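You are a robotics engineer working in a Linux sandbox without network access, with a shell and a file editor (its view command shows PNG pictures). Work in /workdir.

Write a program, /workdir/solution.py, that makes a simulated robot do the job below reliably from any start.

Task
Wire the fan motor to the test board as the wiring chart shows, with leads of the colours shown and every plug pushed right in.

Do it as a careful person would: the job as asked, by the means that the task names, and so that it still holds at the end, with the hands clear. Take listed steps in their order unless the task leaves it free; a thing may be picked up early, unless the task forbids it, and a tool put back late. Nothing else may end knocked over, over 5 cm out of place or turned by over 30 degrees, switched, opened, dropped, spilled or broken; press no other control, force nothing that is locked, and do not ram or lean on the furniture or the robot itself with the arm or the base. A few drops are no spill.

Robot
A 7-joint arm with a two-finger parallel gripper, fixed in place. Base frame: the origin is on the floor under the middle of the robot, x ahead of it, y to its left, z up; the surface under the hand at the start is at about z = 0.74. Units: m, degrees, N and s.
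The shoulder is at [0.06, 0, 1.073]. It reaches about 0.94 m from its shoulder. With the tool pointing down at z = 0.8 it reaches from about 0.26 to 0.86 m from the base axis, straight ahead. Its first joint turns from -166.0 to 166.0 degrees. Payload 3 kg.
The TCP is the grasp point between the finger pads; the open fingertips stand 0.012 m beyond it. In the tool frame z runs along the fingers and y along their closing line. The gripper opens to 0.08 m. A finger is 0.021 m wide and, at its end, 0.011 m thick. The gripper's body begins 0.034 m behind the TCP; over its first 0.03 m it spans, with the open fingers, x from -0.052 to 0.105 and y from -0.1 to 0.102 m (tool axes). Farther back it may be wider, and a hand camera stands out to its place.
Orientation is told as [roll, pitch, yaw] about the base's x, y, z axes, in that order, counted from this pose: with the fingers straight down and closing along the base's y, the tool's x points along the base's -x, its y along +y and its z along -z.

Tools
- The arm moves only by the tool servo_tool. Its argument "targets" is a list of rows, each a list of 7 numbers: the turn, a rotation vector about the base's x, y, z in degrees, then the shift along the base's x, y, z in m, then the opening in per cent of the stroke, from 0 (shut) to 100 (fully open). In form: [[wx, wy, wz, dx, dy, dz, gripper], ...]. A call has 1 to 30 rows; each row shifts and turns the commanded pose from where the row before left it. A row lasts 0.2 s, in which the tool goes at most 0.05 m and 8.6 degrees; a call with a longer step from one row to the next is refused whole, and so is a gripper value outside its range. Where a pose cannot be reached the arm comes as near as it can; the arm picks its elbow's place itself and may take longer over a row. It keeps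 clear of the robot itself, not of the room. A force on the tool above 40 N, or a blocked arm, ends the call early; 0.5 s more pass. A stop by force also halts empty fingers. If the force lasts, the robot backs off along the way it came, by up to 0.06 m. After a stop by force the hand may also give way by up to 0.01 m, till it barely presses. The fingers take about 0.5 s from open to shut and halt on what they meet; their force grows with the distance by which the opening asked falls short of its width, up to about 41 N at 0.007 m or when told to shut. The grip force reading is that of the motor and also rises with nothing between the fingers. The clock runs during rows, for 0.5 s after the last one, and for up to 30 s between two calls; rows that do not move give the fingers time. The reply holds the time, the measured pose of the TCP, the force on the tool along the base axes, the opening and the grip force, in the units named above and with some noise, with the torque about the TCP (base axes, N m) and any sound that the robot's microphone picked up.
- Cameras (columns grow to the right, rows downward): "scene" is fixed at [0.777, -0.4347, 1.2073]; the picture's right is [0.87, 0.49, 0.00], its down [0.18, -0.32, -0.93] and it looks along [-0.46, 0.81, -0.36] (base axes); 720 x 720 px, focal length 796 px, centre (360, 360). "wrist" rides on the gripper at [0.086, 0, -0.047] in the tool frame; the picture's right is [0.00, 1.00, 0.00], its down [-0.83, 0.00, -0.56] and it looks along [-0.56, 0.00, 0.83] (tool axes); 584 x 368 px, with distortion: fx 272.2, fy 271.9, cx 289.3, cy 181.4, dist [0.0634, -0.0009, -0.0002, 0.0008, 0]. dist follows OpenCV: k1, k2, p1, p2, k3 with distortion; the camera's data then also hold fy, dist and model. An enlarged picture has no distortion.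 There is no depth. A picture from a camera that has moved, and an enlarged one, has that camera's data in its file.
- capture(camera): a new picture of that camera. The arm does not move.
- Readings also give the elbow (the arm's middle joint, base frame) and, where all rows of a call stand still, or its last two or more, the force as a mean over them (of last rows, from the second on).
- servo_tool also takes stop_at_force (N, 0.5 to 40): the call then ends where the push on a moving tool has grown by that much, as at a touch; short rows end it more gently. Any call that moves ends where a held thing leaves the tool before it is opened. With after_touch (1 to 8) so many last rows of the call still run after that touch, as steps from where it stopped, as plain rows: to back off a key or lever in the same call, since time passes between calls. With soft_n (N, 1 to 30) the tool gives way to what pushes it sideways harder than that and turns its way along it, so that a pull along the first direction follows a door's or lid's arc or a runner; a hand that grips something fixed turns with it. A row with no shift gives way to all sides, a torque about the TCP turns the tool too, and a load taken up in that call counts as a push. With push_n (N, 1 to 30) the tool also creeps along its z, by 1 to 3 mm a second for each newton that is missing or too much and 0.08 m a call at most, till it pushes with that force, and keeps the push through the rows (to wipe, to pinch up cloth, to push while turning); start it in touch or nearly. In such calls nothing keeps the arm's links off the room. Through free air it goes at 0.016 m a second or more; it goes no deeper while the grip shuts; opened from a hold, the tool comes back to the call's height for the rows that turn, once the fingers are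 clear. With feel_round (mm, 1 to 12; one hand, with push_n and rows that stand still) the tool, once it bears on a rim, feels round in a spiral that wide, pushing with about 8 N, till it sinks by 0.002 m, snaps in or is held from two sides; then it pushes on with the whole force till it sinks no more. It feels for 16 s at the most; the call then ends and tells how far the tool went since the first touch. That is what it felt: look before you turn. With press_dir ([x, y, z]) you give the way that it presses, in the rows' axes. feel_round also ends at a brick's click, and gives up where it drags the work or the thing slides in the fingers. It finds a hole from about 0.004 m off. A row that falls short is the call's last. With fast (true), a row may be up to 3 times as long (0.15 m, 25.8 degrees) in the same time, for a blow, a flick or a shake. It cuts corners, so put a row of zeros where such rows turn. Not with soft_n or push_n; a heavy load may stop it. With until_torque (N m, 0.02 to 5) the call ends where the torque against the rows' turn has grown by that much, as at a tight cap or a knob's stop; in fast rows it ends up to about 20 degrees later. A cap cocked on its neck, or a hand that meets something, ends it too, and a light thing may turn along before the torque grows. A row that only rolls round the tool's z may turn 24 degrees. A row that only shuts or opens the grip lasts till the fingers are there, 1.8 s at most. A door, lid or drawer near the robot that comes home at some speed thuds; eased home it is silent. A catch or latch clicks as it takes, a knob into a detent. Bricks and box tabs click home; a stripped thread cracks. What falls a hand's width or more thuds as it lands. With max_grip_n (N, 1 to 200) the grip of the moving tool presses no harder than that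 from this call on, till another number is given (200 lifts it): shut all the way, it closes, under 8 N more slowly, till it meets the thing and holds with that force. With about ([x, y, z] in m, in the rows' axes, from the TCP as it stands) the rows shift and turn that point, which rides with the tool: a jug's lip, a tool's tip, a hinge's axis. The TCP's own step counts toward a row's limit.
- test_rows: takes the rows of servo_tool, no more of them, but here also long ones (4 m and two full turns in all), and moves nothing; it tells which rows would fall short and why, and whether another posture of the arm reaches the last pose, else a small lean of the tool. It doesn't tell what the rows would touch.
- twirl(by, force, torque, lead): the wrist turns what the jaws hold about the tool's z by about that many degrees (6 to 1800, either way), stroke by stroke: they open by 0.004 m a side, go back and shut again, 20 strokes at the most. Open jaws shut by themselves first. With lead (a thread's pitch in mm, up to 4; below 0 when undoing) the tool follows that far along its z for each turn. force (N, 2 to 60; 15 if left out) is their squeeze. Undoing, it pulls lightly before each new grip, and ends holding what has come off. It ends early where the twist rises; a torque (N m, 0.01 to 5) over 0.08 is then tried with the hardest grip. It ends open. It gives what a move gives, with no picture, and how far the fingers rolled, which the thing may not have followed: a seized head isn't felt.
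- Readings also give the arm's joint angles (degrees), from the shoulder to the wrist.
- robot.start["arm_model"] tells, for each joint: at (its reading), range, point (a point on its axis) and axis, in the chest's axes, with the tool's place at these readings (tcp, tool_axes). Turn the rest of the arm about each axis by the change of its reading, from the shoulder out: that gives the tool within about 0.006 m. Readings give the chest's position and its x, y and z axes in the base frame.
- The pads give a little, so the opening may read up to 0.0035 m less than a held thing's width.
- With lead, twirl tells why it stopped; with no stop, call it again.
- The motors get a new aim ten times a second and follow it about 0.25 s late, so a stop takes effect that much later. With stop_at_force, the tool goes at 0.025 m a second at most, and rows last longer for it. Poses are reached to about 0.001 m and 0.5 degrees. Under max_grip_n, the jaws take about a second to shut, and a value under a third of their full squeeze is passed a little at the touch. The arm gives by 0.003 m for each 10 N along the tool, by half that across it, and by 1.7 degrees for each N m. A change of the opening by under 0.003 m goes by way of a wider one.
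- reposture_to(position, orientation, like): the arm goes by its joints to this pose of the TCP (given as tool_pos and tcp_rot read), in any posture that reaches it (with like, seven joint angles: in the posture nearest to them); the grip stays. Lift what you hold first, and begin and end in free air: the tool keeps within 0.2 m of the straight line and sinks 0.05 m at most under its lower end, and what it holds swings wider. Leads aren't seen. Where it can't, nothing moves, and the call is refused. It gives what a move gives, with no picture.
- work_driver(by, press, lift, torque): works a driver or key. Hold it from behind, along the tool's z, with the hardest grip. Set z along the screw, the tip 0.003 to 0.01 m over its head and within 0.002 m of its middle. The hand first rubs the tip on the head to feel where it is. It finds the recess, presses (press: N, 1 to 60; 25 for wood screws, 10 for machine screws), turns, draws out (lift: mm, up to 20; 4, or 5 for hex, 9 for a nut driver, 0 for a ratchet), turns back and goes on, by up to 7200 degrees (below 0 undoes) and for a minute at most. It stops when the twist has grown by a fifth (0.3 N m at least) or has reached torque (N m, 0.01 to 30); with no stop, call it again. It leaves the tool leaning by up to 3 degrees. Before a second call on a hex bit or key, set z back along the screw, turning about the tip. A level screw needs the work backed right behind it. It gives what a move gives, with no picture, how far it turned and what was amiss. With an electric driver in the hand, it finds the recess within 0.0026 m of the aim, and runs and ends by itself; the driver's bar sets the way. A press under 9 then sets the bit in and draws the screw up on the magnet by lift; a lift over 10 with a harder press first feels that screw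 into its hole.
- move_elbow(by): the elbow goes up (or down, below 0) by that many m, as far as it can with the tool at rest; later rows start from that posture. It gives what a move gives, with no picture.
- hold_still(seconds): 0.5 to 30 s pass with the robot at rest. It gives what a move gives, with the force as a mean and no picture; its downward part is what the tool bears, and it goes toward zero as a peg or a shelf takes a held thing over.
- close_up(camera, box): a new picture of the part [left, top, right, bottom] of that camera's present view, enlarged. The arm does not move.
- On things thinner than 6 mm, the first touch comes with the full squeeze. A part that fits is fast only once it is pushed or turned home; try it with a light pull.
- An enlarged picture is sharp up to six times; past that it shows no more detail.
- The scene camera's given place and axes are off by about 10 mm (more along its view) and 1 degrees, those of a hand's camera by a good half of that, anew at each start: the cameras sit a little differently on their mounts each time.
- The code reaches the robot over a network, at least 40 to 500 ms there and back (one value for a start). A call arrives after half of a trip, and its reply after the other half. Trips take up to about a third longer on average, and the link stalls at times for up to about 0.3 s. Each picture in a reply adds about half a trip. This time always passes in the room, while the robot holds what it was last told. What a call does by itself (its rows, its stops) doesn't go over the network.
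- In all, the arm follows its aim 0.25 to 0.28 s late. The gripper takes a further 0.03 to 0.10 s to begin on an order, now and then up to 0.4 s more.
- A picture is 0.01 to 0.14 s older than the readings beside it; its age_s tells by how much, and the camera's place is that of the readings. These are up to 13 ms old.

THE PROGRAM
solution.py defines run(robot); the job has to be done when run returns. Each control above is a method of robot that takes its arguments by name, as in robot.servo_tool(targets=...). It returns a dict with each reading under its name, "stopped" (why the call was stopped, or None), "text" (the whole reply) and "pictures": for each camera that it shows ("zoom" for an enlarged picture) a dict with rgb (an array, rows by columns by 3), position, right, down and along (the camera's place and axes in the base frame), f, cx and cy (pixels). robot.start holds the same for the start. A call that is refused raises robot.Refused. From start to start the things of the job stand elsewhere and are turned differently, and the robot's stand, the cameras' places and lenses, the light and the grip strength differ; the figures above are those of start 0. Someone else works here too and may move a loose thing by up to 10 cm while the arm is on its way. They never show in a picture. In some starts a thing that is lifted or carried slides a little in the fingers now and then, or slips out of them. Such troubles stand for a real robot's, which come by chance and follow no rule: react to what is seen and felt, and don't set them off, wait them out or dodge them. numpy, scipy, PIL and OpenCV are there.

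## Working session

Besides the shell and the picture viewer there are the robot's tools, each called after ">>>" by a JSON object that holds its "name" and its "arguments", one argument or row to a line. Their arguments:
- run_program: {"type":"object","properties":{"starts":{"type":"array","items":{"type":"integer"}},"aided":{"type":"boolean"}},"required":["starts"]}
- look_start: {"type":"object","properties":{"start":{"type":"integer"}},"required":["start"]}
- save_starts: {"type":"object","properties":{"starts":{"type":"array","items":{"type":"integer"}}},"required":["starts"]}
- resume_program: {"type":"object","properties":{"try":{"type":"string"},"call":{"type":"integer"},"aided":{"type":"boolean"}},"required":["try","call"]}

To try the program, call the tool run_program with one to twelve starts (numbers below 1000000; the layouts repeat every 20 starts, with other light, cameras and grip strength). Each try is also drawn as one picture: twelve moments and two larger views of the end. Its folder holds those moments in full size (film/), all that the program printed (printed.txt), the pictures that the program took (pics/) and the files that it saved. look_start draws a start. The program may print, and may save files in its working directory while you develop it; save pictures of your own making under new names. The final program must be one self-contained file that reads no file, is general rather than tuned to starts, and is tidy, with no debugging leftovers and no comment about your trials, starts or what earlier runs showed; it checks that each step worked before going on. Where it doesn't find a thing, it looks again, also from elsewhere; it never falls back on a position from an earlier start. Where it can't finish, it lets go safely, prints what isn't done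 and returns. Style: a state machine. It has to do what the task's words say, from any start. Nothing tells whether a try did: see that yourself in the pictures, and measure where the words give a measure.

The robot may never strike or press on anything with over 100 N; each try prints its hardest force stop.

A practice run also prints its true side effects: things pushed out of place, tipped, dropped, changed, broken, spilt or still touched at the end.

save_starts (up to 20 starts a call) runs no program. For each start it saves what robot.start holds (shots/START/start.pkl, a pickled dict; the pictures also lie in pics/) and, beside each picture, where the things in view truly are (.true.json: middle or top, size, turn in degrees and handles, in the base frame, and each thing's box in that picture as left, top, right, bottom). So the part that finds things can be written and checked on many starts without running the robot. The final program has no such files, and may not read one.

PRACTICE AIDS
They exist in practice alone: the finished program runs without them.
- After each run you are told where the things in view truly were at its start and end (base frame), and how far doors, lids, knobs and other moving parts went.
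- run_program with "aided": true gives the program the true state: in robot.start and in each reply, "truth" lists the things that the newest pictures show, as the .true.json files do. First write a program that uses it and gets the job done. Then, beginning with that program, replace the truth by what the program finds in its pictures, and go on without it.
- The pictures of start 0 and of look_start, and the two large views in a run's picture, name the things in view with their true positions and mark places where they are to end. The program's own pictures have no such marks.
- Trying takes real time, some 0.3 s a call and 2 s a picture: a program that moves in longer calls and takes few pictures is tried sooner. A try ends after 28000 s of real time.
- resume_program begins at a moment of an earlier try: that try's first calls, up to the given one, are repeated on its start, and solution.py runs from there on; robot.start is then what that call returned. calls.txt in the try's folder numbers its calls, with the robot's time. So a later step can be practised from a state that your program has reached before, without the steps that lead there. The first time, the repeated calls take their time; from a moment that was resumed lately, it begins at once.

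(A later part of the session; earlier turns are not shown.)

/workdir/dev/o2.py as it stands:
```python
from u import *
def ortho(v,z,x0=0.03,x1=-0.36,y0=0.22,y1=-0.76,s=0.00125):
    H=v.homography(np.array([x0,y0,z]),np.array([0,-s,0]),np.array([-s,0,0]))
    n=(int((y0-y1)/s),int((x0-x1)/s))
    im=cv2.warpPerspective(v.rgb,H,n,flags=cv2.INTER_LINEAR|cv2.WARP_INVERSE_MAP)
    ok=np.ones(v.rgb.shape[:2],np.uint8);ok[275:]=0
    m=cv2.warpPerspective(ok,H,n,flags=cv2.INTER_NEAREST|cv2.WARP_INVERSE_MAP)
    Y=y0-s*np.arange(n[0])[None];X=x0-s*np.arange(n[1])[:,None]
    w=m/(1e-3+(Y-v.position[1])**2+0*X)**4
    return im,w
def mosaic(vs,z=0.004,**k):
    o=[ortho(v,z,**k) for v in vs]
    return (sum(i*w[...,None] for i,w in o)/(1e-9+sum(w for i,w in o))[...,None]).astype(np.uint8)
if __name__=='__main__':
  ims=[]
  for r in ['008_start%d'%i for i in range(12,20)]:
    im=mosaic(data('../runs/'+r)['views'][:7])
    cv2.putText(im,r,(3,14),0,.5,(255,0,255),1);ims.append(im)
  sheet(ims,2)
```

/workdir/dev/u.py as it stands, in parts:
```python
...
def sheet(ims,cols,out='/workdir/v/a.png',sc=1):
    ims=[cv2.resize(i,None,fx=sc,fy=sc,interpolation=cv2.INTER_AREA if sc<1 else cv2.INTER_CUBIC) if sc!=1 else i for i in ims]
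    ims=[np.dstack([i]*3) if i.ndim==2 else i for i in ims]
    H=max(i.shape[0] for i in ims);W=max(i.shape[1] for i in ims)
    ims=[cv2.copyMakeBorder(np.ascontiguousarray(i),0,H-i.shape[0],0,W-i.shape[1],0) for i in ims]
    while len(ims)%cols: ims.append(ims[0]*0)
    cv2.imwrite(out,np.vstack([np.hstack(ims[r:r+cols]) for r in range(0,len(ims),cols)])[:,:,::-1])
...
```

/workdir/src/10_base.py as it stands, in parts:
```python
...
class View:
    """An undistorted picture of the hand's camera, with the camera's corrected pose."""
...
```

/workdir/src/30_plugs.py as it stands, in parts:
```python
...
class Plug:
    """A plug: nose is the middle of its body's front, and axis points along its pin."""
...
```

>>> {"name": "run_program", "arguments": {
  "starts": [0,3,15,10]
}}

```text
start 0: the program crashed; ended at 546 s after 389 calls; force stops 0; side effects: none; picture: runs/009_start0/film.png
truly, at the start (base frame, m): red test lead middle [0.235, 0.388, 0.743]; red plug middle [0.251, 0.514, 0.746], turned -23.0 degrees; red plug middle [0.294, 0.512, 0.746], turned -20.0 degrees; yellow test lead middle [0.254, 0.372, 0.743]; yellow plug middle [0.333, 0.48, 0.746], turned -45.0 degrees; yellow plug middle [0.36, 0.451, 0.746], turned -44.0 degrees; red test lead middle [0.329, 0.287, 0.742]; red plug middle [0.381, 0.41, 0.746], turned -32.0 degrees; red plug middle [0.415, 0.389, 0.746], turned -32.0 degrees; black test lead middle [0.336, 0.199, 0.742]; black plug middle [0.399, 0.316, 0.746], turned -37.0 degrees; black plug middle [0.431, 0.292, 0.746], turned -37.0 degrees; red test lead middle [0.447, 0.137, 0.744]; red plug middle [0.489, 0.261, 0.746], turned -32.0 degrees; red plug middle [0.527, 0.246, 0.746], turned -32.0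 degrees; yellow test lead middle [0.431, 0.093, 0.743]
truly, at the end (base frame, m): red test lead middle [0.235, 0.388, 0.743]; red plug middle [0.251, 0.514, 0.746], turned -22.0 degrees; red plug middle [0.294, 0.512, 0.746], turned -20.0 degrees; yellow test lead middle [0.254, 0.372, 0.743]; yellow plug middle [0.333, 0.48, 0.746], turned -45.0 degrees; yellow plug middle [0.36, 0.451, 0.746], turned -44.0 degrees; red test lead middle [0.296, 0.418, 0.762]; red plug middle [0.42, 0.451, 0.785], turned -45.0 degrees; red plug middle [0.315, 0.555, 0.785], turned -45.0 degrees; black test lead middle [0.446, 0.265, 0.763]; black plug middle [0.498, 0.372, 0.785], turned -45.0 degrees; black plug middle [0.606, 0.264, 0.785], turned -45.0 degrees; red test lead middle [0.373, 0.336, 0.762]; red plug middle [0.472, 0.398, 0.785], turned -45.0 degrees; red plug middle [0.394, 0.477, 0.785], turned -44.0 degrees; yellow test lead middle [0.518, 0.177, 0.76]
the fingers did not get down to the plug
Traceback (most recent call last):
  File "solution.py", line 1039, in run
    Job(robot).run()
    ~~~~~~~~~~~~~~^^
  File "solution.py", line 843, in run
    state = state()
  File "solution.py", line 1068, in g
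    return f(self)
  File "solution.py", line 914, in choose
    raise Trouble("no plug can be reached")
<run_path>.Trouble: no plug can be reached

start 3: the program crashed; ended at 1099 s after 755 calls; force stops 0; side effects: tb red lead is still touched; picture: runs/009_start3/film.png
truly, at the start (base frame, m): red test lead middle [0.226, 0.396, 0.742]; red plug middle [0.287, 0.513, 0.746], turned -36.0 degrees; red plug middle [0.319, 0.49, 0.746], turned -36.0 degrees; yellow test lead middle [0.232, 0.316, 0.742]; yellow plug middle [0.313, 0.422, 0.746], turned -45.0 degrees; yellow plug middle [0.34, 0.393, 0.746], turned -46.0 degrees; red test lead middle [0.315, 0.3, 0.742]; red plug middle [0.4, 0.403, 0.746], turned -48.0 degrees; red plug middle [0.427, 0.373, 0.746], turned -48.0 degrees; black test lead middle [0.364, 0.249, 0.742]; black plug middle [0.452, 0.348, 0.746], turned -50.0 degrees; black plug middle [0.478, 0.317, 0.746], turned -50.0 degrees; red test lead middle [0.412, 0.211, 0.742]; red plug middle [0.515, 0.294, 0.746], turned -60.0 degrees; red plug middle [0.535, 0.26, 0.746], turned -60.0 degrees; yellow test lead middle [0.461, 0.044, 0.744]
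truly, at the end (base frame, m): red test lead middle [0.226, 0.434, 0.752]; red plug middle [0.312, 0.553, 0.785], turned -45.0 degrees; red plug middle [0.322, 0.491, 0.746], turned -29.0 degrees; yellow test lead middle [0.533, 0.195, 0.767]; yellow plug middle [0.685, 0.186, 0.785], turned -45.0 degrees; yellow plug middle [0.524, 0.346, 0.785], turned -45.0 degrees; red test lead middle [0.259, 0.442, 0.75]; red plug middle [0.341, 0.529, 0.785], turned -46.0 degrees; red plug middle [0.367, 0.503, 0.784], turned -45.0 degrees; black test lead middle [0.454, 0.255, 0.758]; black plug middle [0.498, 0.372, 0.785], turned -45.0 degrees; black plug middle [0.606, 0.264, 0.785], turned -45.0 degrees; red test lead middle [0.354, 0.355, 0.757]; red plug middle [0.472, 0.398, 0.785], turned -45.0 degrees; red plug middle [0.394, 0.477, 0.785], turned -45.0 degrees; yellow test lead middle [0.519, 0.177, 0.759]
the fingers did not get down to the plug
the fingers did not get down to the plug
the fingers did not get down to the plug
the fingers did not get down to the plug
the fingers did not get down to the plug
the fingers did not get down to the plug
the fingers did not get down to the plug
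the fingers did not get down to the plug
the fingers did not get down to the plug
the fingers did not get down to the plug
the fingers did not get down to the plug
the fingers did not get down to the plug
the fingers did not get down to the plug
Traceback (most recent call last):
  File "solution.py", line 1039, in run
    Job(robot).run()
    ~~~~~~~~~~~~~~^^
  File "solution.py", line 843, in run
    state = state()
  File "solution.py", line 1068, in g
    return f(self)
  File "solution.py", line 952, in take
    return self.setback("the fingers did not get down to the plug")
           ~~~~~~~~~~~~^^^^^^^^^^^^^^^^^^^^^^^^^^^^^^^^^^^^^^^^^^^^
  File "solution.py", line 849, in setback
    raise Trouble("too many steps failed")
<run_path>.Trouble: too many steps failed

start 15: the program crashed; ended at 645 s after 536 calls; force stops 0; side effects: tb red a is still touched; picture: runs/009_start15/film.png
truly, at the start (base frame, m): red test lead middle [0.347, 0.133, 0.742]; red plug middle [0.47, 0.182, 0.746], turned -77.0 degrees; red plug middle [0.479, 0.143, 0.746], turned -77.0 degrees; yellow test lead middle [0.324, 0.058, 0.742]; yellow plug middle [0.455, 0.076, 0.746], turned -91.0 degrees; yellow plug middle [0.455, 0.036, 0.746], turned -91.0 degrees; red test lead middle [0.395, 0.006, 0.742]; red plug middle [0.527, 0.017, 0.746], turned -94.0 degrees; red plug middle [0.524, -0.023, 0.746], turned -94.0 degrees; black test lead middle [0.335, -0.083, 0.742]; black plug middle [0.468, -0.075, 0.746], turned -95.0 degrees; black plug middle [0.464, -0.115, 0.746], turned -95.0 degrees; red test lead middle [0.313, -0.15, 0.742]; red plug middle [0.445, -0.163, 0.746], turned -104.0 degrees; red plug middle [0.435, -0.202, 0.746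], turned -104.0 degrees; yellow test lead middle [0.396, -0.251, 0.742]
truly, at the end (base frame, m): red test lead middle [0.432, 0.087, 0.763]; red plug middle [0.549, 0.166, 0.785], turned -90.0 degrees; red plug middle [0.565, 0.022, 0.785], turned -90.0 degrees; yellow test lead middle [0.465, -0.239, 0.766]; yellow plug middle [0.565, -0.353, 0.785], turned -90.0 degrees; yellow plug middle [0.565, -0.126, 0.785], turned -90.0 degrees; red test lead middle [0.438, 0.104, 0.762]; red plug middle [0.565, 0.133, 0.785], turned -90.0 degrees; red plug middle [0.565, 0.096, 0.785], turned -90.0 degrees; black test lead middle [0.448, -0.142, 0.762]; black plug middle [0.565, -0.089, 0.785], turned -90.0 degrees; black plug middle [0.565, -0.242, 0.785], turned -90.0 degrees; red test lead middle [0.447, 0.001, 0.76]; red plug middle [0.565, -0.052, 0.785], turned -90.0 degrees; red plug middle [0.565, 0.059, 0.785], turned -90.0 degrees; yellow test lead middle [0.442, -0.24, 0.758]
Traceback (most recent call last):
  File "solution.py", line 1039, in run
    Job(robot).run()
    ~~~~~~~~~~~~~~^^
  File "solution.py", line 843, in run
    state = state()
  File "solution.py", line 1068, in g
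    return f(self)
  File "solution.py", line 1013, in insert
    raise Trouble("the socket was not found")
<run_path>.Trouble: the socket was not found

start 10: the program crashed; ended at 832 s after 560 calls; force stops 0; side effects: tb yellow a is still touched; picture: runs/009_start10/film.png
truly, at the start (base frame, m): red test lead middle [0.085, 0.626, 0.75]; red plug middle [0.184, 0.711, 0.746], turned -59.0 degrees; red plug middle [0.204, 0.676, 0.746], turned -59.0 degrees; yellow test lead middle [0.157, 0.501, 0.742]; yellow plug middle [0.254, 0.592, 0.746], turned -55.0 degrees; yellow plug middle [0.277, 0.559, 0.746], turned -55.0 degrees; red test lead middle [0.209, 0.435, 0.742]; red plug middle [0.308, 0.523, 0.746], turned -57.0 degrees; red plug middle [0.329, 0.49, 0.746], turned -57.0 degrees; black test lead middle [0.29, 0.401, 0.742]; black plug middle [0.389, 0.489, 0.746], turned -57.0 degrees; black plug middle [0.411, 0.455, 0.746], turned -57.0 degrees; red test lead middle [0.329, 0.279, 0.742]; red plug middle [0.4, 0.392, 0.746], turned -41.0 degrees; red plug middle [0.43, 0.365, 0.746], turned -41.0 degrees; yellow test lead middle [0.382, 0.213, 0.742]
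truly, at the end (base frame, m): red test lead middle [0.085, 0.626, 0.75]; red plug middle [0.184, 0.711, 0.746], turned -59.0 degrees; red plug middle [0.204, 0.676, 0.746], turned -59.0 degrees; yellow test lead middle [0.439, 0.366, 0.774]; yellow plug middle [0.605, 0.312, 0.783], turned -45.0 degrees; yellow plug middle [0.454, 0.487, 0.785], turned -45.0 degrees; red test lead middle [0.25, 0.542, 0.764]; red plug middle [0.349, 0.592, 0.785], turned -44.0 degrees; red plug middle [0.245, 0.697, 0.785], turned -44.0 degrees; black test lead middle [0.389, 0.376, 0.756]; black plug middle [0.427, 0.513, 0.785], turned -45.0 degrees; black plug middle [0.532, 0.402, 0.785], turned -45.0 degrees; red test lead middle [0.343, 0.479, 0.765]; red plug middle [0.401, 0.539, 0.785], turned -45.0 degrees; red plug middle [0.322, 0.618, 0.785], turned -45.0 degrees; yellow test lead middle [0.446, 0.324, 0.755]
the fingers did not get down to the plug
the fingers did not get down to the plug
the fingers did not get down to the plug
Traceback (most recent call last):
  File "solution.py", line 1039, in run
    Job(robot).run()
    ~~~~~~~~~~~~~~^^
  File "solution.py", line 843, in run
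    state = state()
  File "solution.py", line 1068, in g
    return f(self)
  File "solution.py", line 1013, in insert
    raise Trouble("the socket was not found")
<run_path>.Trouble: the socket was not found
```

```bash
cd /workdir && wc -l src/* | tail -9; sed -n 1,48p runs/009_start15/log.txt | cut -c1-230; grep -h -A1 "choose" runs/009_start15/log.txt | grep -v "^--" | grep -v == | cut -c1-170; tail -32 runs/009_start15/log.txt | cut -c1-200
```

```text
  260 src/10_base.py
  175 src/20_board.py
  131 src/30_plugs.py
   79 src/40_cables.py
  129 src/50_grips.py
   50 src/60_order.py
  215 src/70_job.py
 1039 total
== 1 find_board t=0 real=1
== 2 find_neighbours t=22 real=38
== 3 survey t=37 real=62
    r0.89(-143,-370,5;-14) r0.89(-51,-153,5;-3) r0.88(-133,-332,5;-13) r0.88(-108,11,5;13) r0.88(-54,-192,5;-3) r0.87(-115,-539,5;-16) r0.87(-99,-27,5;13) r0.86(-104,-501,5;-16) y0.89(-50,-431,5;4) y0.89(-53,-391,5;4) y0.88(-123,-
== 4 choose t=50 real=99
    red [ -52. -153.    6.] yaw -4 -> 2 cost 0.00 gap 0.024 [ 0. -6. -4.] [ -55.3 -152.8   14. ] entry None
== 5 approach t=50 real=99
   t64 p [ -55.9 -152.6  104.1] aim-p [ 0.6 -0.2  0.9] [-0.2 -6.  -3.6] F [ 0.3 -0.2 -0.2] op 0.0804 0.1  
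!! again 0.9027853313978615 [-2.8063  0.4135  5.0333]
== 6 take t=64 real=115
   t65 p [ -55.4 -152.8   74. ] aim-p [ 0.1 -0.   1. ] [-0.2 -6.2 -3.6] F [ 0.1 -0.3 -0.4] op 0.024 0.0  
   t68 p [ -55.1 -152.7   27.4] aim-p [-0.1 -0.2  0.7] [-0.2 -6.2 -3.6] F [-0.4  0.5 -0.9] op 0.024 0.0  
   t69 p [ -56.5 -152.1   14.6] aim-p [ 1.2 -0.9  0.2] [-0.2 -6.2 -3.6] F [-0.3  0.   0. ] op 0.024 0.2  
   t70 p [ -56.5 -152.2   14.6] aim-p [ 1.2 -0.8  0.2] [-0.2 -6.2 -3.6] F [-0.2  0.3 -0.2] op 0.0111 31.8  
== 7 carry t=70 real=123
   t71 p [ -56.8 -152.5   80.9] aim-p [ 1.5 -0.5  0.7] [-0.2 -6.1 -3.6] F [-0.5  0.6  0. ] op 0.0111 32.0  
   t72 p [ -56.3 -152.4   81.4] aim-p [ 1.  -0.6  0.2] [-0.2 -6.2 -3.6] F [-0.2  0.   0.2] op 0.0111 32.5  
   t73 p [-48.  -37.   81.7] aim-p [ 0.4  0.  -0.1] [-0.  -6.4  0.1] F [0.2 0.1 0.6] op 0.0111 32.1  
== 8 insert t=73 real=136
   t75 p [-41.2 -36.8  53. ] aim-p [ 0.6 -0.2  0.6] [ 0.1 -6.3  0.2] F [-0.  -0.1 -0.2] op 0.0111 31.9  
   t77 p [-20.9 -36.7  53.4] aim-p [-0.  -0.4  0.7] [ 0.  -6.1  0.4] F [ 4.   0.7 -1.7] op 0.0111 31.9  stopped in row 6: the force on the tool changed by as much as was aske
!! depth -0.0033214870133761575
== 9 push_home t=77 real=149
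   t79 p [-17.3 -36.6  53.4] aim-p [-0.  -0.5  0.7] [-0.1 -5.8  0.1] F [-0.4  0.6  0.5] op 0.0111 32.2 snap stopped in row 8: the force on the tool changed by as much as was aske
!! depth 0.00023343605501998708 snap
== 10 release t=79 real=154
   t80 p [-17.3 -36.6  53.4] aim-p [0. 0. 0.] [-0.1 -5.8  0.1] F [-0.7  0.  -0.1] op 0.0111 31.9  
   t81 p [-17.4 -36.6  52.4] aim-p [ 0.1 -0.   1. ] [-0.1 -5.8  0.1] F [-0.1 -0.   0.4] op 0.0219 0.1  
   t82 p [-29.  -37.3 103.6] aim-p [-0.3  0.7 -0.2] [-0.1 -5.9  0.1] F [-0.7  0.5  0.7] op 0.0219 0.2  
== 11 survey t=82 real=158
    r0.89(-143,-370,5;-14) r0.88(-54,-193,5;-11) r0.88(-115,-539,5;-16) r0.88(-133,-332,5;-14) r0.87(-104,-501,6;-16) r0.87(-109,11,5;13) r0.72(-99,-27,5;13) y0.89(-50,-431,5;4) y0.89(-53,-391,5;4) y0.89(-124,-134,5;0) y0.88(-123,
== 12 choose t=96 real=180
    red [ -54. -193.    6.] yaw -12 -> 3 cost 0.00 gap 0.024 [  0.  -6. -12.] [ -57.6 -192.5   14. ] entry None
== 13 approach t=96 real=180
   t104 p [ -57.  -191.1  105.8] aim-p [-0.5 -1.4 -0.8] [  0.1  -6.  -11.7] F [-0.1  0.8  0.1] op 0.08 0.2  
!! again 0.9090908167369448 [-0.8446  0.0403  0.988 ]
== 14 take t=104 real=186
   t106 p [ -57.5 -191.3   75.1] aim-p [-0.  -1.2 -0.1] [  0.2  -6.1 -11.7] F [ 0.  -0.3 -0.2] op 0.0242 0.1  
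   t109 p [ -57.5 -192.4   26.6] aim-p [-0.1 -1.2  0.4] [  0.2  -6.1 -11.7] F [-0.4 -0.6  0.7] op 0.0242 0.1  
   t110 p [ -58.  -193.1   13.7] aim-p [ 0.4 -0.6  0.8] [  0.3  -6.3 -11.7] F [-1.4 -1.5  0.4] op 0.0242 0.0  
   t111 p [ -57.8 -192.9   13.8] aim-p [ 0.2 -0.8  0.7] [  0.1  -6.3 -11.4] F [-2.3 -0.5  0.4] op 0.0108 32.4  
== 15 carry t=111 real=195
   t112 p [ -58.3 -191.7   80.9] aim-p [ 0.7 -2.   0.3] [  0.1  -6.  -11.6] F [ 0.5 -0.  -0.6] op 0.0108 31.9  
   t113 p [ -58.  -191.9   80.9] aim-p [ 0.4 -1.8  0.3] [  0.1  -6.1 -11.6] F [-0.4 -0.1 -0.4] op 0.0108 31.7  
   t115 p [-46.3 -72.4  82.6] aim-p [-0.2 -1.6 -1.4] [-0.  -6.1 -0.1] F [-0.3 -1.   0.3] op 0.0108 31.8  
== 16 insert t=115 real=207
   t116 p [-39.  -72.6  52.9] aim-p [-0.5 -1.4  0.3] [-0.  -6.1 -0.1] F [ 0.3 -0.2 -0.2] op 0.0108 32.0  
   t117 p [-39.6 -74.1  53.1] aim-p [-0.5 -1.3  0.3] [-0.  -6.1 -0.1] F [-0.2 -0.6 -0.3] op 0.0108 32.2  
    red [ -52. -153.    6.] yaw -4 -> 2 cost 0.00 gap 0.024 [ 0. -6. -4.] [ -55.3 -152.8   14. ] entry None
    red [ -54. -193.    6.] yaw -12 -> 3 cost 0.00 gap 0.024 [  0.  -6. -12.] [ -57.6 -192.5   14. ] entry None
    red [-133. -332.    6.] yaw -14 -> 7 cost 0.00 gap 0.024 [  0.  -6. -14.] [-136.6 -331.1   14. ] entry None
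    red [-142. -372.    6.] yaw -42 -> 4 cost 0.13 gap 0.024 [  0.  -6. -42.] [-144.2 -369.5   14. ] entry None
    yellow [ -50. -431.    6.] yaw 5 -> 13 cost 0.00 gap 0.024 [-0. -6.  5.] [ -53.8 -431.7   14. ] entry None
    yellow [ -54. -392.    6.] yaw 5 -> 10 cost 0.13 gap 0.024 [  0. -11.   5.] [ -57.7 -391.9   14.8] entry None
    black [-111. -244.    5.] yaw -4 -> 8 cost 0.00 gap 0.024 [ 0. -6. -4.] [-114.4 -243.7   14. ] entry None
    black [-114. -285.    6.] yaw 2 -> 11 cost 0.00 gap 0.024 [-0. -6.  2.] [-117.1 -285.5   14. ] entry None
    red [-104. -501.    6.] yaw -16 -> 12 cost 0.00 gap 0.024 [  0.  -6. -16.] [-107.7 -500.4   14.1] entry None
    red [-115. -540.    6.] yaw -16 -> 6 cost 0.00 gap 0.024 [  0.  -6. -16.] [-118.6 -538.8   14. ] entry None
    yellow [-124. -135.    6.] yaw -1 -> 9 cost 1.34 gap 0.024 [ 0. -6. -1.] [-127.7 -134.5   14. ] entry [-1. 21. 12.]
    yellow [-122.  -94.    6.] yaw 30 -> 14 cost 0.03 gap 0.024 [ 0. -6. 30.] [-124.8  -95.5   14. ] entry None
    red [-100.  -28.    6.] yaw 14 -> 5 cost 3.43 gap 0.034 [ -0.  -6. -10.] [-103.3  -28.2   17.2] entry [ 6. 20.  9.]
    red [-109.   12.    6.] yaw 18 -> 1 cost 3.06 gap 0.034 [ -0. -21.  42.] [-113.8    8.2   16.2] entry None
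   t618 p [-113.6    8.1   81.1] aim-p [-0.3  0.3  1.8] [ -0.2 -21.1  42.4] F [-0.1 -0.4 -0.4] op 0.011 32.0  
   t620 p [-51.3  -0.2  81.4] aim-p [1.2 0.2 1.5] [  0.2 -21.    0.3] F [0.2 0.3 1. ] op 0.011 31.6  
== 112 insert t=620 real=1135
   t621 p [-43.6  -0.2  53.5] aim-p [0.5 0.2 1.4] [  0.2 -21.    0.3] F [0.4 0.  0. ] op 0.011 31.8  
   t622 p [-42.5  -0.5  54.4] aim-p [-0.2  0.7  1.9] [  0.2 -21.    0.3] F [ 0.4 -0.3 -0.1] op 0.011 31.8  
   t623 p [-36.1   0.3  54.9] aim-p [-0.   0.1  1.5] [  0.2 -21.    0.3] F [ 1.1 -0.7 -0.3] op 0.011 31.8  stopped in row 4: the force on the tool changed by as much as was aske
!! depth -0.015983920948312885
   t625 p [-43.2  -1.   55.8] aim-p [0.1 1.  2.1] [  0.2 -21.   -0.2] F [ 0.1 -0.4  0.1] op 0.011 32.1  
   t626 p [-42.8   0.6  58.1] aim-p [-0.3  0.4  1.9] [  0.2 -21.   -0.2] F [0.5 0.5 0.5] op 0.011 32.6  
   t627 p [-39.6  -0.2  58.2] aim-p [0.  1.1 1.8] [  0.1 -21.   -0.2] F [-1.   0.7 -0.1] op 0.011 32.1  stopped in row 3: the force on the tool changed by as much as was aske
!! depth -0.019483411841339275
   t628 p [-42.8   0.1  50.2] aim-p [-0.3 -0.1  1.7] [  0.2 -21.   -0.2] F [ 0.4  0.1 -0.4] op 0.011 32.4  
   t629 p [-42.7  -0.1  51.6] aim-p [-0.8  0.   2. ] [  0.2 -21.   -0.2] F [-0.2 -0.6  0.7] op 0.011 31.8  
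   t630 p [-39.5  -0.4  52.6] aim-p [-0.   0.3  1. ] [  0.2 -21.1  -0.2] F [-2.4  0.7  2.8] op 0.011 31.7  stopped in row 3: the force on the tool changed by as much as was aske
!! depth -0.019366115308419536
   t631 p [-42.9  -0.5  58.7] aim-p [-0.2  0.5  2.2] [  0.2 -21.   -0.2] F [-0.2 -0.1  0.4] op 0.011 32.0  
   t632 p [-43.9  -0.3  60.9] aim-p [0.5 0.8 2.2] [  0.2 -21.   -0.2] F [-0.6  0.6  0.4] op 0.011 32.8  
   t634 p [-39.9   0.4  61.2] aim-p [-0.   0.2  1.9] [  0.2 -21.   -0.2] F [-2.3  0.2 -1. ] op 0.011 32.2  stopped in row 3: the force on the tool changed by as much as was aske
!! depth -0.019783274115409855
   t635 p [-42.6  -0.5  47.1] aim-p [-0.5  0.5  1.8] [  0.2 -21.   -0.2] F [ 0.6  0.1 -0.2] op 0.011 32.1  
   t636 p [-43.6  -0.   49.1] aim-p [-0.1  0.5  1.6] [  0.2 -21.   -0.2] F [-0.8 -0.4  0.1] op 0.011 32.1  
   t637 p [-39.8  -0.   48.5] aim-p [0.  0.5 2.2] [  0.2 -21.   -0.2] F [-2.3  0.1  0.9] op 0.011 31.8  stopped in row 3: the force on the tool changed by as much as was aske
!! depth -0.0196833151020008
   t638 p [-42.9   2.3  53.1] aim-p [-0.2  0.7  1.8] [  0.2 -21.   -0.2] F [-0.1  0.   0.1] op 0.011 32.0  
   t639 p [-43.2   3.8  55.3] aim-p [-0.2 -0.1  1.4] [  0.2 -21.   -0.2] F [-1.4  0.1 -0.1] op 0.011 32.1  
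   t640 p [-39.7   2.8  53.8] aim-p [0.1 0.8 2.8] [  0.1 -21.   -0.3] F [-1.4 -1.   1.6] op 0.011 31.9  stopped in row 3: the force on the tool changed by as much as was aske
!! depth -0.0195832112624448
   t641 p [-42.   -3.   53.1] aim-p [-1.1  0.   1.8] [  0.2 -21.   -0.2] F [ 0.1 -0.2  0. ] op 0.011 31.8  
   t642 p [-43.8  -2.9  54.1] aim-p [-0.5 -0.1  2.6] [  0.2 -21.   -0.2] F [ 0.3 -1.4 -0.9] op 0.011 32.7  
   t643 p [-43.4  -2.7  55.4] aim-p [-0.2 -0.4  2.1] [  0.2 -21.   -0.2] F [-0.1 -0.2  0. ] op 0.011 31.9  
   t645 p [-40.   -3.3  55.3] aim-p [0.  0.2 2.1] [  0.2 -21.   -0.2] F [-2.1 -0.8 -0.7] op 0.011 32.3  stopped in row 3: the force on the tool changed by as much as was aske
!! depth -0.01988365323599527
```

View /workdir/runs/009_start15/film.png

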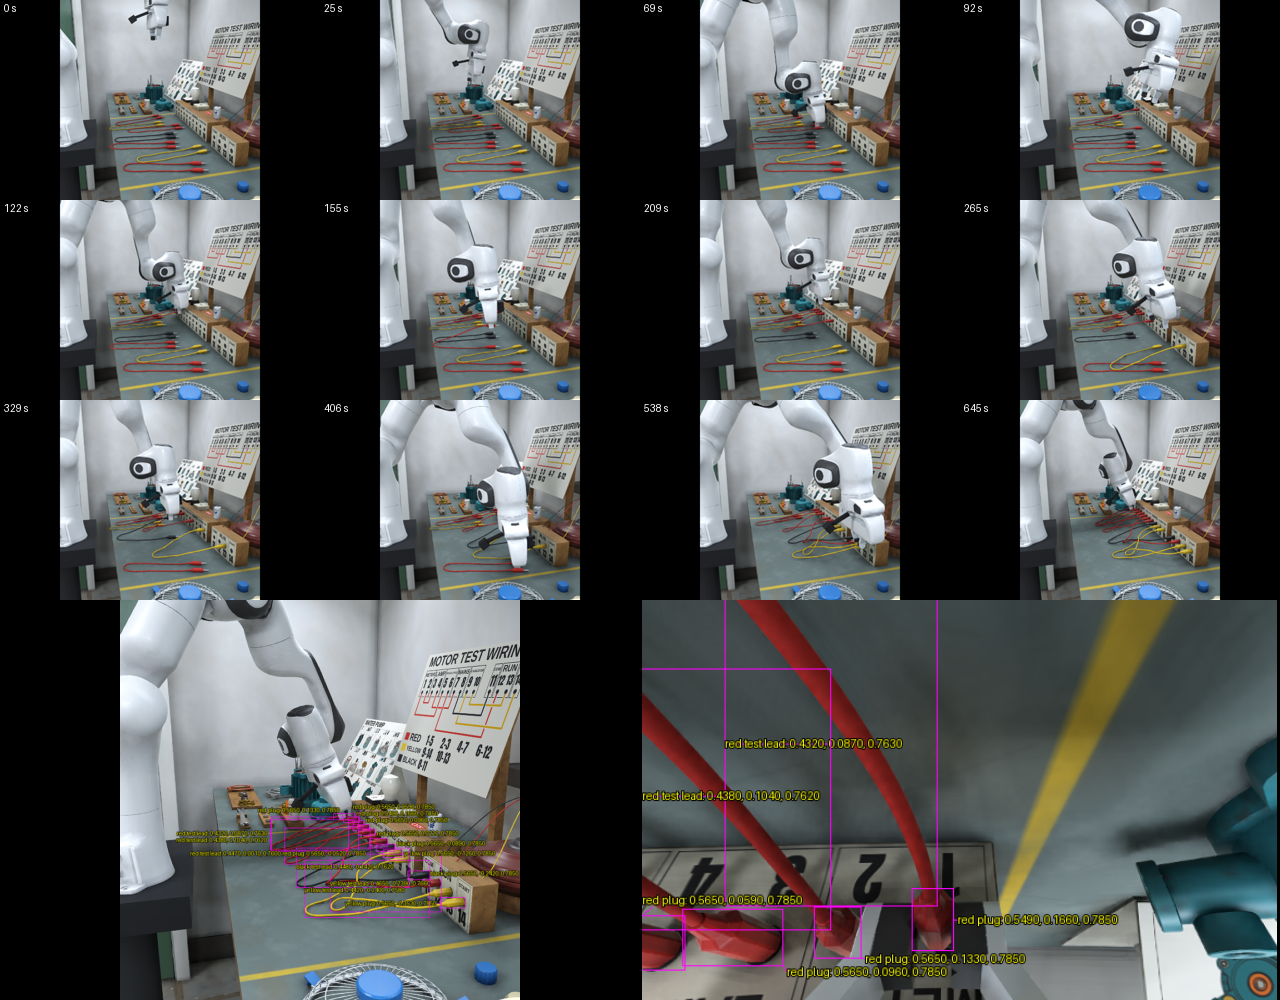

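```bash
cd /workdir && cat > dev/sm.py <<'EOF'
import sys,re
for r in sys.argv[1:]:
    print('#####',r);L=open(r+'/log.txt').read().split('\n');out=''
    for i,l in enumerate(L):
        if l.startswith('== ') and ' choose' in l and i+1<len(L):
            if out:print(out)
            out=l.split()[1]+' '+l.split()[3]+' '+re.sub(r'\s+',' ',L[i+1]).replace('[ ','[').replace('. ',' ').replace('.]',']').replace(' entry None','')[:120]
        elif l.startswith('!! depth'):out+=' d%.1f%s'%(1000*float(l.split()[2]),'S' if 'snap' in l else '')
        elif l.startswith('!! again'):pass
        elif l.startswith('!!'):out+=' | '+l[3:60]
    print(out)
EOF
python3 dev/sm.py runs/009_start{0,3,10}
cat >> dev/u.py <<'EOF'
def state(run,n):
    f=glob.glob('/workdir/runs/%s/s%03d_*.pkl'%(run,n))[0];d=pickle.load(open(f,'rb'));vs=[]
    for x in d['views']:
        v=View.__new__(View);v.__dict__.update(x);vs.append(v)
    d['views']=vs;M=lambda p:p and Plug(*p)
    d['loose']=[M(p) for p in d['loose']];d['seated']={k:M(p) for k,p in d['seated'].items()};d['held']=M(d['held']);d['plug']=M(d['plug']);d['leads']=[tuple(map(M,l)) for l in d['leads']]
    return d
def topx(P):return np.round(np.stack([(.22-P[...,1])/.00125,(.03-P[...,0])/.00125],-1)).astype(np.int32)
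def dots(im,P,zmax=.08):
    P=P[np.argsort(P[:,2])];q=topx(P);ok=(q>=0).all(1)&(q[:,0]<im.shape[1])&(q[:,1]<im.shape[0])
    if ok.any():im[q[ok,1],q[ok,0]]=cv2.applyColorMap((P[ok,2]/zmax*255).clip(0,255).astype(np.uint8)[:,None],cv2.COLORMAP_JET)[:,0,::-1]
    return im
EOF
cd dev; python3 - <<'EOF'
from u import *
from o2 import mosaic
ims=[]
for r in (0,3,10,15):
    d=state('009_start%d'%r,3);im=mosaic(d['views'])//2;ims.append(dots(im,d['standing']))
sheet(ims,2)
EOF
```

```text
##### runs/009_start0
4 t=58  yellow [-132 -445 7] yaw -8 -> 13 cost 0.00 gap 0.024 [0 -6 -8] [-135.6 -444.7 14.9] d-4.2 d-0.7S
12 t=111  yellow [-125 -405 7] yaw -11 -> 10 cost 0.30 gap 0.024 [0 -6 -11] [-128.7 -404.6 17.2] d-16.3 d-4.0 d-0.7S
20 t=166  black [-118 -269 5] yaw 8 -> 11 cost 0.00 gap 0.024 [0 -6 8] [-121.7 -269.2 14 ] d-3.4 d-0.5S
28 t=214  black [-121 -228 5] yaw 38 -> 8 cost 1.25 gap 0.024 [-0 -6 38] [-124.3 -230.3 17.2] entry [5 -8 8] | the fingers did not get down to the plug
32 t=243  black [-121 -227 4] yaw 40 -> 8 cost 1.39 gap 0.024 [0 -6 40] [-123.7 -229.9 17.2] entry [7 -10 8] d-16.0 d-16.2 d-4.9 d0.5S
40 t=303  red [-70 -150 6] yaw 13 -> 5 cost 0.00 gap 0.024 [0 -6 13] [-73.2 -151 14 ] d-5.2 d-0.5S
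48 t=353  red [-60 -189 6] yaw 14 -> 1 cost 0.13 gap 0.024 [0 -11 14] [-64.2 -190.1 14.8] d-4.7 d-0.6S
56 t=401  red [-99 -332 6] yaw 15 -> 7 cost 0.74 gap 0.024 [0 -6 15] [-102.1 -332.9 14.2] entry [-3 5 13] d-4.8 d-0.5S
64 t=454  red [-81 -370 6] yaw 19 -> 4 cost 0.01 gap 0.024 [-0 -6 19] [-84.2 -371.2 14 ] d-4.6 d-1.6S
72 t=501  red [-47 -548 6] yaw -25 -> 12 cost 1.30 gap 0.031 [0 -16 -9] [-52.2 -546.6 15.5] d-5.7 d-2.7S
80 t=546  red [-47 -548 6] yaw -25 -> 12 cost 1.30 gap 0.031 [0 -16 -9] [-52.2 -546.6 15.5]
##### runs/009_start3
4 t=57  red [-61 -168 6] yaw -3 -> 2 cost 0.00 gap 0.024 [-0 -6 -3] [-64.4 -167.3 14 ] d-3.2 d0.1S
12 t=112  red [-63 -208 6] yaw -21 -> 3 cost 0.01 gap 0.024 [0 -6 -21] [-65.7 -206.6 14 ] d-3.5 d-0.5S
20 t=161  red [-56 -325 6] yaw -15 -> 7 cost 0.00 gap 0.024 [0 -6 -15] [-59.4 -324.1 14 ] d-4.2 d-0.4S
28 t=210  red [-66 -363 6] yaw -16 -> 4 cost 0.00 gap 0.024 [-0 -6 -16] [-69.5 -362.6 14 ] d-4.1 d-0.0S
36 t=257  yellow [-140 -445 5] yaw 15 -> 13 cost 0.00 gap 0.024 [0 -6 15] [-142.8 -446.3 14 ] d-3.9 d-0.7S
44 t=303  yellow [-152 -404 5] yaw -2 -> 10 cost 0.00 gap 0.024 [0 -6 -2] [-155 -404 14] d-5.2 d-1.5S
52 t=352  black [-63 -243 5] yaw -4 -> 8 cost 0.00 gap 0.024 [0 -6 -4] [-66.7 -242.5 14 ] d-3.5 d-0.2S
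60 t=401  black [-66 -283 5] yaw -0 -> 11 cost 0.00 gap 0.024 [0 -6 -0] [-69.3 -283.3 14 ] d-3.2 d-0.6S
68 t=448  red [-131 -503 6] yaw -39 -> 12 cost 0.39 gap 0.024 [-0 -6 -39] [-134.4 -500.5 17.2] d-4.1 d-0.6S
76 t=496  red [-139 -546 5] yaw -12 -> 6 cost 0.00 gap 0.024 [0 -6 -12] [-142.3 -545.2 14 ] d-4.4 d-0.5S
84 t=547  yellow [-111 -132 5] yaw -0 -> 9 cost 1.30 gap 0.024 [0 -6 -0] [-114.5 -131.9 14 ] entry [-10 12 12] d-4.2 d-1.2S
92 t=600  yellow [-108 -92 5] yaw 25 -> 14 cost 0.69 gap 0.024 [0 -6 25] [-111.2 -93.5 14 ] entry [0 -3 12] d-4.2 d-0.8S
100 t=650  red [-63 -10 7] yaw 9 -> 1 cost 0.00 gap 0.024 [0 -6 9] [-66.2 -11 14.6] d-16.4 d-16.8 d-16.6 d-16.6 d-16.7 d-16.5 d-9.3 d-3.6
108 t=727  red [-56 -51 7] yaw 10 -> 5 cost 1.72 gap 0.024 [0 -11 10] [-60.2 -51.3 15.3] entry [5 -5 12] | the fingers did not get down to the plug
112 t=756  red [-55 -51 6] yaw 12 -> 5 cost 1.51 gap 0.024 [-0 -11 12] [-59.5 -51.6 15.2] entry [2 -6 12] | the fingers did not get down to the plug
116 t=785  red [-55 -51 7] yaw 13 -> 5 cost 1.51 gap 0.024 [0 -11 13] [-59.4 -51.7 15.3] entry [2 -6 12] | the fingers did not get down to the plug
120 t=815  red [-55 -51 7] yaw 13 -> 5 cost 1.79 gap 0.027 [-0 -6 5] [-58.5 -51.6 14.6] entry [2 -6 12] | the fingers did not get down to the plug
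124 t=844  red [-55 -51 6] yaw 13 -> 5 cost 1.78 gap 0.027 [-0 -6 5] [-58.3 -51.7 14.4] entry [2 -6 12] | the fingers did not get down to the plug
128 t=872  red [-55 -51 6] yaw 14 -> 5 cost 1.92 gap 0.027 [-0 -11 6] [-59 -51.7 15.1] entry [4 -6 12] | the fingers did not get down to the plug
132 t=903  red [-55 -51 6] yaw 13 -> 5 cost 1.79 gap 0.027 [0 -6 5] [-58 -51.8 14.4] entry [2 -6 13] | the fingers did not get down to the plug
136 t=934  red [-55 -51 6] yaw 14 -> 5 cost 1.78 gap 0.027 [0 -6 6] [-58.1 -51.8 14.4] entry [2 -6 12] | the fingers did not get down to the plug
140 t=963  red [-54 -51 6] yaw 14 -> 5 cost 1.91 gap 0.027 [0 -11 6] [-58.6 -51.8 14.9] entry [1 -6 13] | the fingers did not get down to the plug
144 t=993  red [-55 -51 6] yaw 14 -> 5 cost 1.78 gap 0.027 [-0 -6 6] [-57.9 -51.9 14.4] entry [2 -6 12] | the fingers did not get down to the plug
148 t=1024  red [-55 -51 7] yaw 14 -> 5 cost 1.79 gap 0.027 [0 -6 6] [-58 -51.9 14.6] entry [2 -6 13] | the fingers did not get down to the plug
152 t=1056  red [-54 -51 6] yaw 14 -> 5 cost 1.93 gap 0.027 [-0 -11 6] [-58.2 -51.8 15.1] entry [1 -6 12] | the fingers did not get down to the plug
156 t=1086  red [-54 -51 6] yaw 15 -> 5 cost 1.94 gap 0.027 [0 -11 7] [-58.1 -52 14.9] entry [1 -6 12] | the fingers did not get down to the plug
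##### runs/009_start10
4 t=62  red [-91 -166 6] yaw -12 -> 5 cost 0.00 gap 0.024 [0 -6 -12] [-94.2 -165.8 14 ] d-3.8 d-0.5S
12 t=119  red [-100 -206 6] yaw -12 -> 1 cost 0.00 gap 0.024 [-0 -6 -12] [-102.9 -205.2 14.4] d-16.1 d-17.4 d-17.5 d-17.6 d-17.6 d-17.5 d-4.4 d-1.0S
20 t=196  red [-119 -326 6] yaw 5 -> 7 cost 0.00 gap 0.024 [0 -6 5] [-122.8 -325.9 14 ] d-5.3 d-0.5S
28 t=248  red [-114 -367 6] yaw -30 -> 4 cost 0.03 gap 0.024 [0 -6 -30] [-116.6 -365.3 14 ] d-4.8 d-0.6S
36 t=300  yellow [-126 -453 6] yaw 3 -> 13 cost 0.00 gap 0.024 [-0 -6 3] [-129.3 -453.6 14.1] d-4.4 d-1.0S
44 t=353  yellow [-128 -413 6] yaw 3 -> 10 cost 0.00 gap 0.024 [0 -6 3] [-131 -413.7 14 ] d-5.0 d-0.4S
52 t=405  black [-57 -249 6] yaw -12 -> 8 cost 0.00 gap 0.024 [-0 -6 -12] [-60.7 -247.9 14 ] | the fingers did not get down to the plug
56 t=434  black [-58 -248 6] yaw -12 -> 8 cost 0.00 gap 0.024 [0 -6 -12] [-60.9 -247.8 14 ] | the fingers did not get down to the plug
60 t=465  black [-57 -248 5] yaw -11 -> 8 cost 0.00 gap 0.024 [0 -6 -11] [-60 -247.7 14 ] | the fingers did not get down to the plug
64 t=496  black [-57 -248 6] yaw -11 -> 8 cost 0.00 gap 0.024 [0 -6 -11] [-60.1 -247.8 14 ] d-3.7 d0.8S
72 t=546  black [-65 -288 5] yaw -7 -> 11 cost 0.00 gap 0.024 [-0 -2 -7] [-67.5 -288.1 13.4] d-16.6 d-16.8 d-9.8 d-4.7
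80 t=610  red [-68 -506 6] yaw 3 -> 12 cost 0.30 gap 0.020 [0 -6 3] [-71.6 -506.3 14.2] d-4.7 d-1.1S
88 t=661  red [-65 -546 5] yaw 1 -> 6 cost 0.00 gap 0.024 [-0 -6 1] [-68.8 -546.1 14 ] d-4.0 d0.1S
96 t=716  yellow [-88 -119 6] yaw -10 -> 9 cost 1.34 gap 0.024 [-0 -6 -10] [-91.3 -118.5 14 ] entry [2 21 12] d-6.2 d-1.1S
104 t=776  yellow [-80 -80 6] yaw -10 -> 14 cost 0.20 gap 0.027 [0 -6 -18] [-83.5 -79 14 ] d-15.8 d-17.5 d-17.3 d-17.7 d-17.6 d-16.5 d-17.7
```

View /workdir/v/a.png

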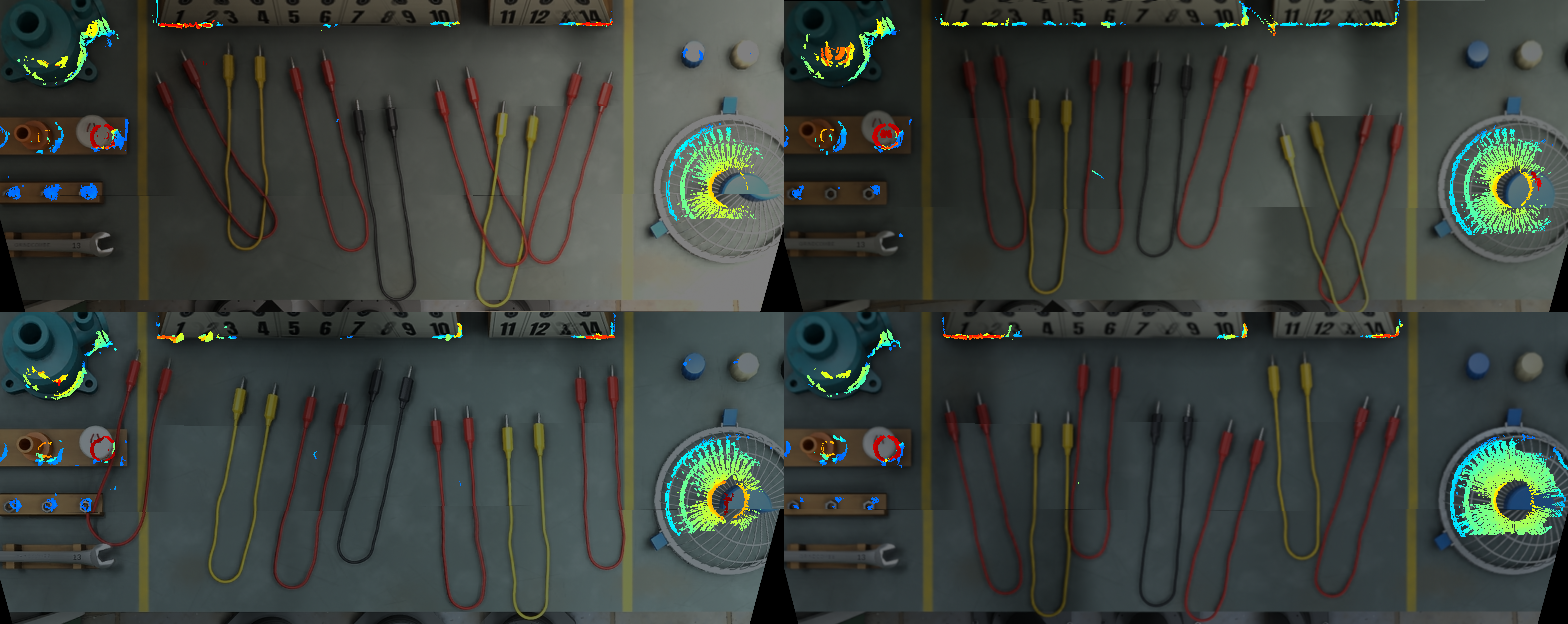

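```bash
cd /workdir && cat > dev/lg.sh <<'EOF'
#!/bin/bash
# lg.sh run from to
awk -v a=$2 -v b=$3 '/^== /{n=$2} n>=a&&n<=b' /workdir/runs/$1/log.txt | sed 's/stopped in row/STOP/; s/: the force on the tool changed.*//; s/  */ /g; s/\[ /[/g' | cut -c1-${4:-170}
EOF
chmod +x dev/lg.sh; dev/lg.sh 009_start10 54 54;  dev/lg.sh 009_start10 74 77; dev/lg.sh 009_start3 110 110; dev/lg.sh 009_start0 14 16
```

```text
== 54 take t=410 real=666
 t412 p [-62.5 -249. 76.4] aim-p [1.8 1. -1.4] [0.3 -5.8 -11.6] F [0. 0.1 -0.3] op 0.0237 0.0 
 t415 p [-59.9 -246.4 44.6] aim-p [0.4 -0.9 -0. ] [0.4 -5.9 -11.6] F [-1.4 0.4 2.3] op 0.0237 0.0 STOP 9
!! the fingers did not get down to the plug
== 74 take t=552 real=875
 t554 p [-68.4 -288.4 75.9] aim-p [0.9 0.3 -0.9] [-0.2 -2.2 -7.5] F [0.2 0.1 -0.3] op 0.0237 0.0 
 t556 p [-67.3 -289.1 29.4] aim-p [0.8 1.2 -3.8] [-0.1 -2.2 -7.5] F [0.6 -0.6 1.7] op 0.0235 0.0 
 t558 p [-67.3 -287.4 25.5] aim-p [0.6 0.5 -2.9] [-0.1 -2.2 -7.5] F [-0.6 0.1 0.6] op 0.0235 0.1 
 t559 p [-67.1 -287.4 25.5] aim-p [0.3 -0.2 -1.9] [-0.1 -2.2 -7.5] F [-1.1 -0.4 0.4] op 0.0235 0.0 
 t560 p [-67.5 -288.9 25.6] aim-p [0.3 0.6 -1.1] [-0.1 -2.2 -7.5] F [-0.6 0.3 0.6] op 0.0235 0.0 
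 t562 p [-67.8 -287.8 14.5] aim-p [0.6 0.1 0. ] [-0. -2.3 -7.5] F [-0.6 0.1 2.3] op 0.0235 0.1 STOP 3
 t563 p [-67.8 -287.8 14.6] aim-p [0.6 0.1 0.3] [-0. -2.3 -7.5] F [-0.4 -0.4 1.3] op 0.0235 0.1 
 t564 p [-67.2 -288.5 14.9] aim-p [0. 0.8 -0. ] [0.1 -2.4 -7.4] F [-0.7 -0. 0.6] op 0.0109 35.0 
== 75 carry t=564 real=908
 t566 p [-68.5 -288.1 84.7] aim-p [1.3 0.4 -2. ] [-0. -2.2 -7.5] F [0.1 0.4 -0.7] op 0.0109 35.1 
 t567 p [-68.3 -288.1 84.6] aim-p [1.1 0.5 -1.9] [-0. -2.3 -7.5] F [0. 0. -0.1] op 0.0109 34.7 
 t569 p [-47.5 -411.7 83.3] aim-p [1.7 -0.4 -0.6] [0. -5.9 -0.5] F [-0.6 0.4 0.7] op 0.0109 34.5 
== 76 insert t=569 real=922
 t571 p [-38.6 -411.7 54.9] aim-p [-0.2 -0.4 -0.2] [-0.1 -5.9 -0.5] F [0.2 -0.1 -0.2] op 0.0109 34.7 
 t573 p [-32.4 -412.8 54.6] aim-p [0. 0.6 0.1] [-0.1 -5.9 -0.5] F [-2.9 0.2 0.3] op 0.0109 34.4 STOP 4
!! depth -0.01663407728117458
 t574 p [-38.1 -413.1 57.2] aim-p [-0.7 0.9 0.5] [-0.1 -5.9 -0.5] F [-0.1 0. -0.1] op 0.0109 35.0 
 t576 p [-38.1 -412.9 58. ] aim-p [-1.4 1.8 0.3] [-0.1 -5.9 -0.5] F [0.1 0.1 -0.1] op 0.0109 35.0 
 t577 p [-39. -410.5 57.8] aim-p [-1.2 0.2 0.2] [-0.1 -5.9 -0.5] F [0.4 -0.1 -0.6] op 0.0109 35.5 
 t578 p [-38.7 -413.2 57.5] aim-p [-1.3 1.3 0.5] [-0.1 -5.9 -0.5] F [0.5 0.2 1.3] op 0.0109 34.9 
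 t580 p [-32.5 -413.1 57.8] aim-p [-0.1 1.5 0.2] [-0.1 -5.9 -0.6] F [-3. -0.8 1.4] op 0.0109 34.9 STOP 4
!! depth -0.01677526885121144
 t582 p [-38.3 -413.1 51.1] aim-p [-0.5 1. 0.6] [-0.1 -5.9 -0.5] F [-0.1 0. -0.4] op 0.0109 35.1 
 t583 p [-39.4 -412.1 52.2] aim-p [0.1 1. 0.2] [-0.1 -5.9 -0.5] F [-0.3 -0.3 0.6] op 0.0109 35.2 
 t585 p [-25.5 -411.5 51.3] aim-p [0. 0.4 0.8] [-0.1 -5.9 -0.7] F [2.5 -2.6 -1.7] op 0.0109 34.5 STOP 5
!! depth -0.009778030607804578
== 77 push_home t=585 real=961
 t588 p [-20.4 -411.6 51.6] aim-p [0. 0.4 0.5] [-0.1 -5.6 -0.5] F [1.4 0. -0.3] op 0.0109 35.5 STOP 8
!! depth -0.0046688249367404615 
== 110 take t=735 real=1288
 t737 p [-56.8 -56. 76.3] aim-p [1.3 -0.6 -1.3] [-0.1 -10.7 10.4] F [0.3 0.1 -0.3] op 0.0001 23.2 
 t739 p [-54.5 -56.3 39.1] aim-p [-0.1 -0.7 0. ] [-0.1 -10.8 10.5] F [-0.8 -0.3 2.6] op 0.0001 23.2 STOP 10
!! the fingers did not get down to the plug
== 14 take t=120 real=202
 t122 p [-129.7 -403.7 75.9] aim-p [1. -0.9 -0.9] [0. -6.2 -10.5] F [0.2 0.1 -0.3] op 0.0242 0.0 
 t124 p [-129.2 -406.8 31.4] aim-p [1.5 1.3 -2. ] [0. -6.2 -10.5] F [-0.2 -0.4 -0.3] op 0.0242 0.0 
 t126 p [-128.6 -404.2 30.5] aim-p [1.4 0.9 -2.3] [0. -6.1 -10.5] F [-0.6 -0.2 -0.3] op 0.0242 0.1 
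 t127 p [-129.8 -405.8 18.7] aim-p [2.5 2.2 -3.7] [0. -6.2 -10.5] F [0.4 0.1 0.3] op 0.0242 0.1 
 t128 p [-130. -405.7 18.2] aim-p [2.6 2. -3.2] [0. -6.2 -10.5] F [0. -0.1 0.2] op 0.0107 41.2 
== 15 carry t=128 real=211
 t130 p [-128.5 -405.6 87.2] aim-p [1.2 1.9 -3.5] [0. -6.1 -10.5] F [0.3 -0.1 0.1] op 0.0107 41.0 
 t131 p [-128.5 -405.3 87.2] aim-p [1.2 1.6 -3.5] [0. -6.2 -10.5] F [-0.2 -0.4 -0.4] op 0.0107 41.0 
 t133 p [-46.9 -334.5 87.4] aim-p [-0.7 1.5 -3.7] [0.1 -6.2 0.2] F [-0.3 0.3 -0.4] op 0.0107 40.5 
== 16 insert t=133 real=223
 t134 p [-42.1 -334.3 59.8] aim-p [1.5 1.3 -4.1] [-0. -6.3 0.1] F [0.3 0.3 -0.4] op 0.0107 40.7 
 t136 p [-40.5 -333.5 56.2] aim-p [1.5 1.8 -4.5] [-0. -6.3 0.2] F [0.2 0.4 0.1] op 0.0107 40.6 
 t137 p [-33.9 -333.2 55.4] aim-p [-0.1 1.6 -3.7] [-0. -6.3 0.2] F [-1.7 0.4 2.1] op 0.0107 41.0 STOP 3
!! depth -0.016294909551233465
 t139 p [-39.7 -334.3 61.3] aim-p [-0.9 1.3 -2.6] [-0. -6.3 0.2] F [-0.2 0.3 -0.1] op 0.0107 40.7 
 t140 p [-39.9 -333.1 59.2] aim-p [-1.5 1.4 -3. ] [-0. -6.3 0.2] F [0.1 0. -0.3] op 0.0107 41.3 
 t142 p [-21.5 -333. 56.8] aim-p [-0. 1.4 -1. ] [0.1 -5.7 0.3] F [5. 0.5 -3.4] op 0.0107 40.6 STOP 6
!! depth -0.004033929995128255
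```

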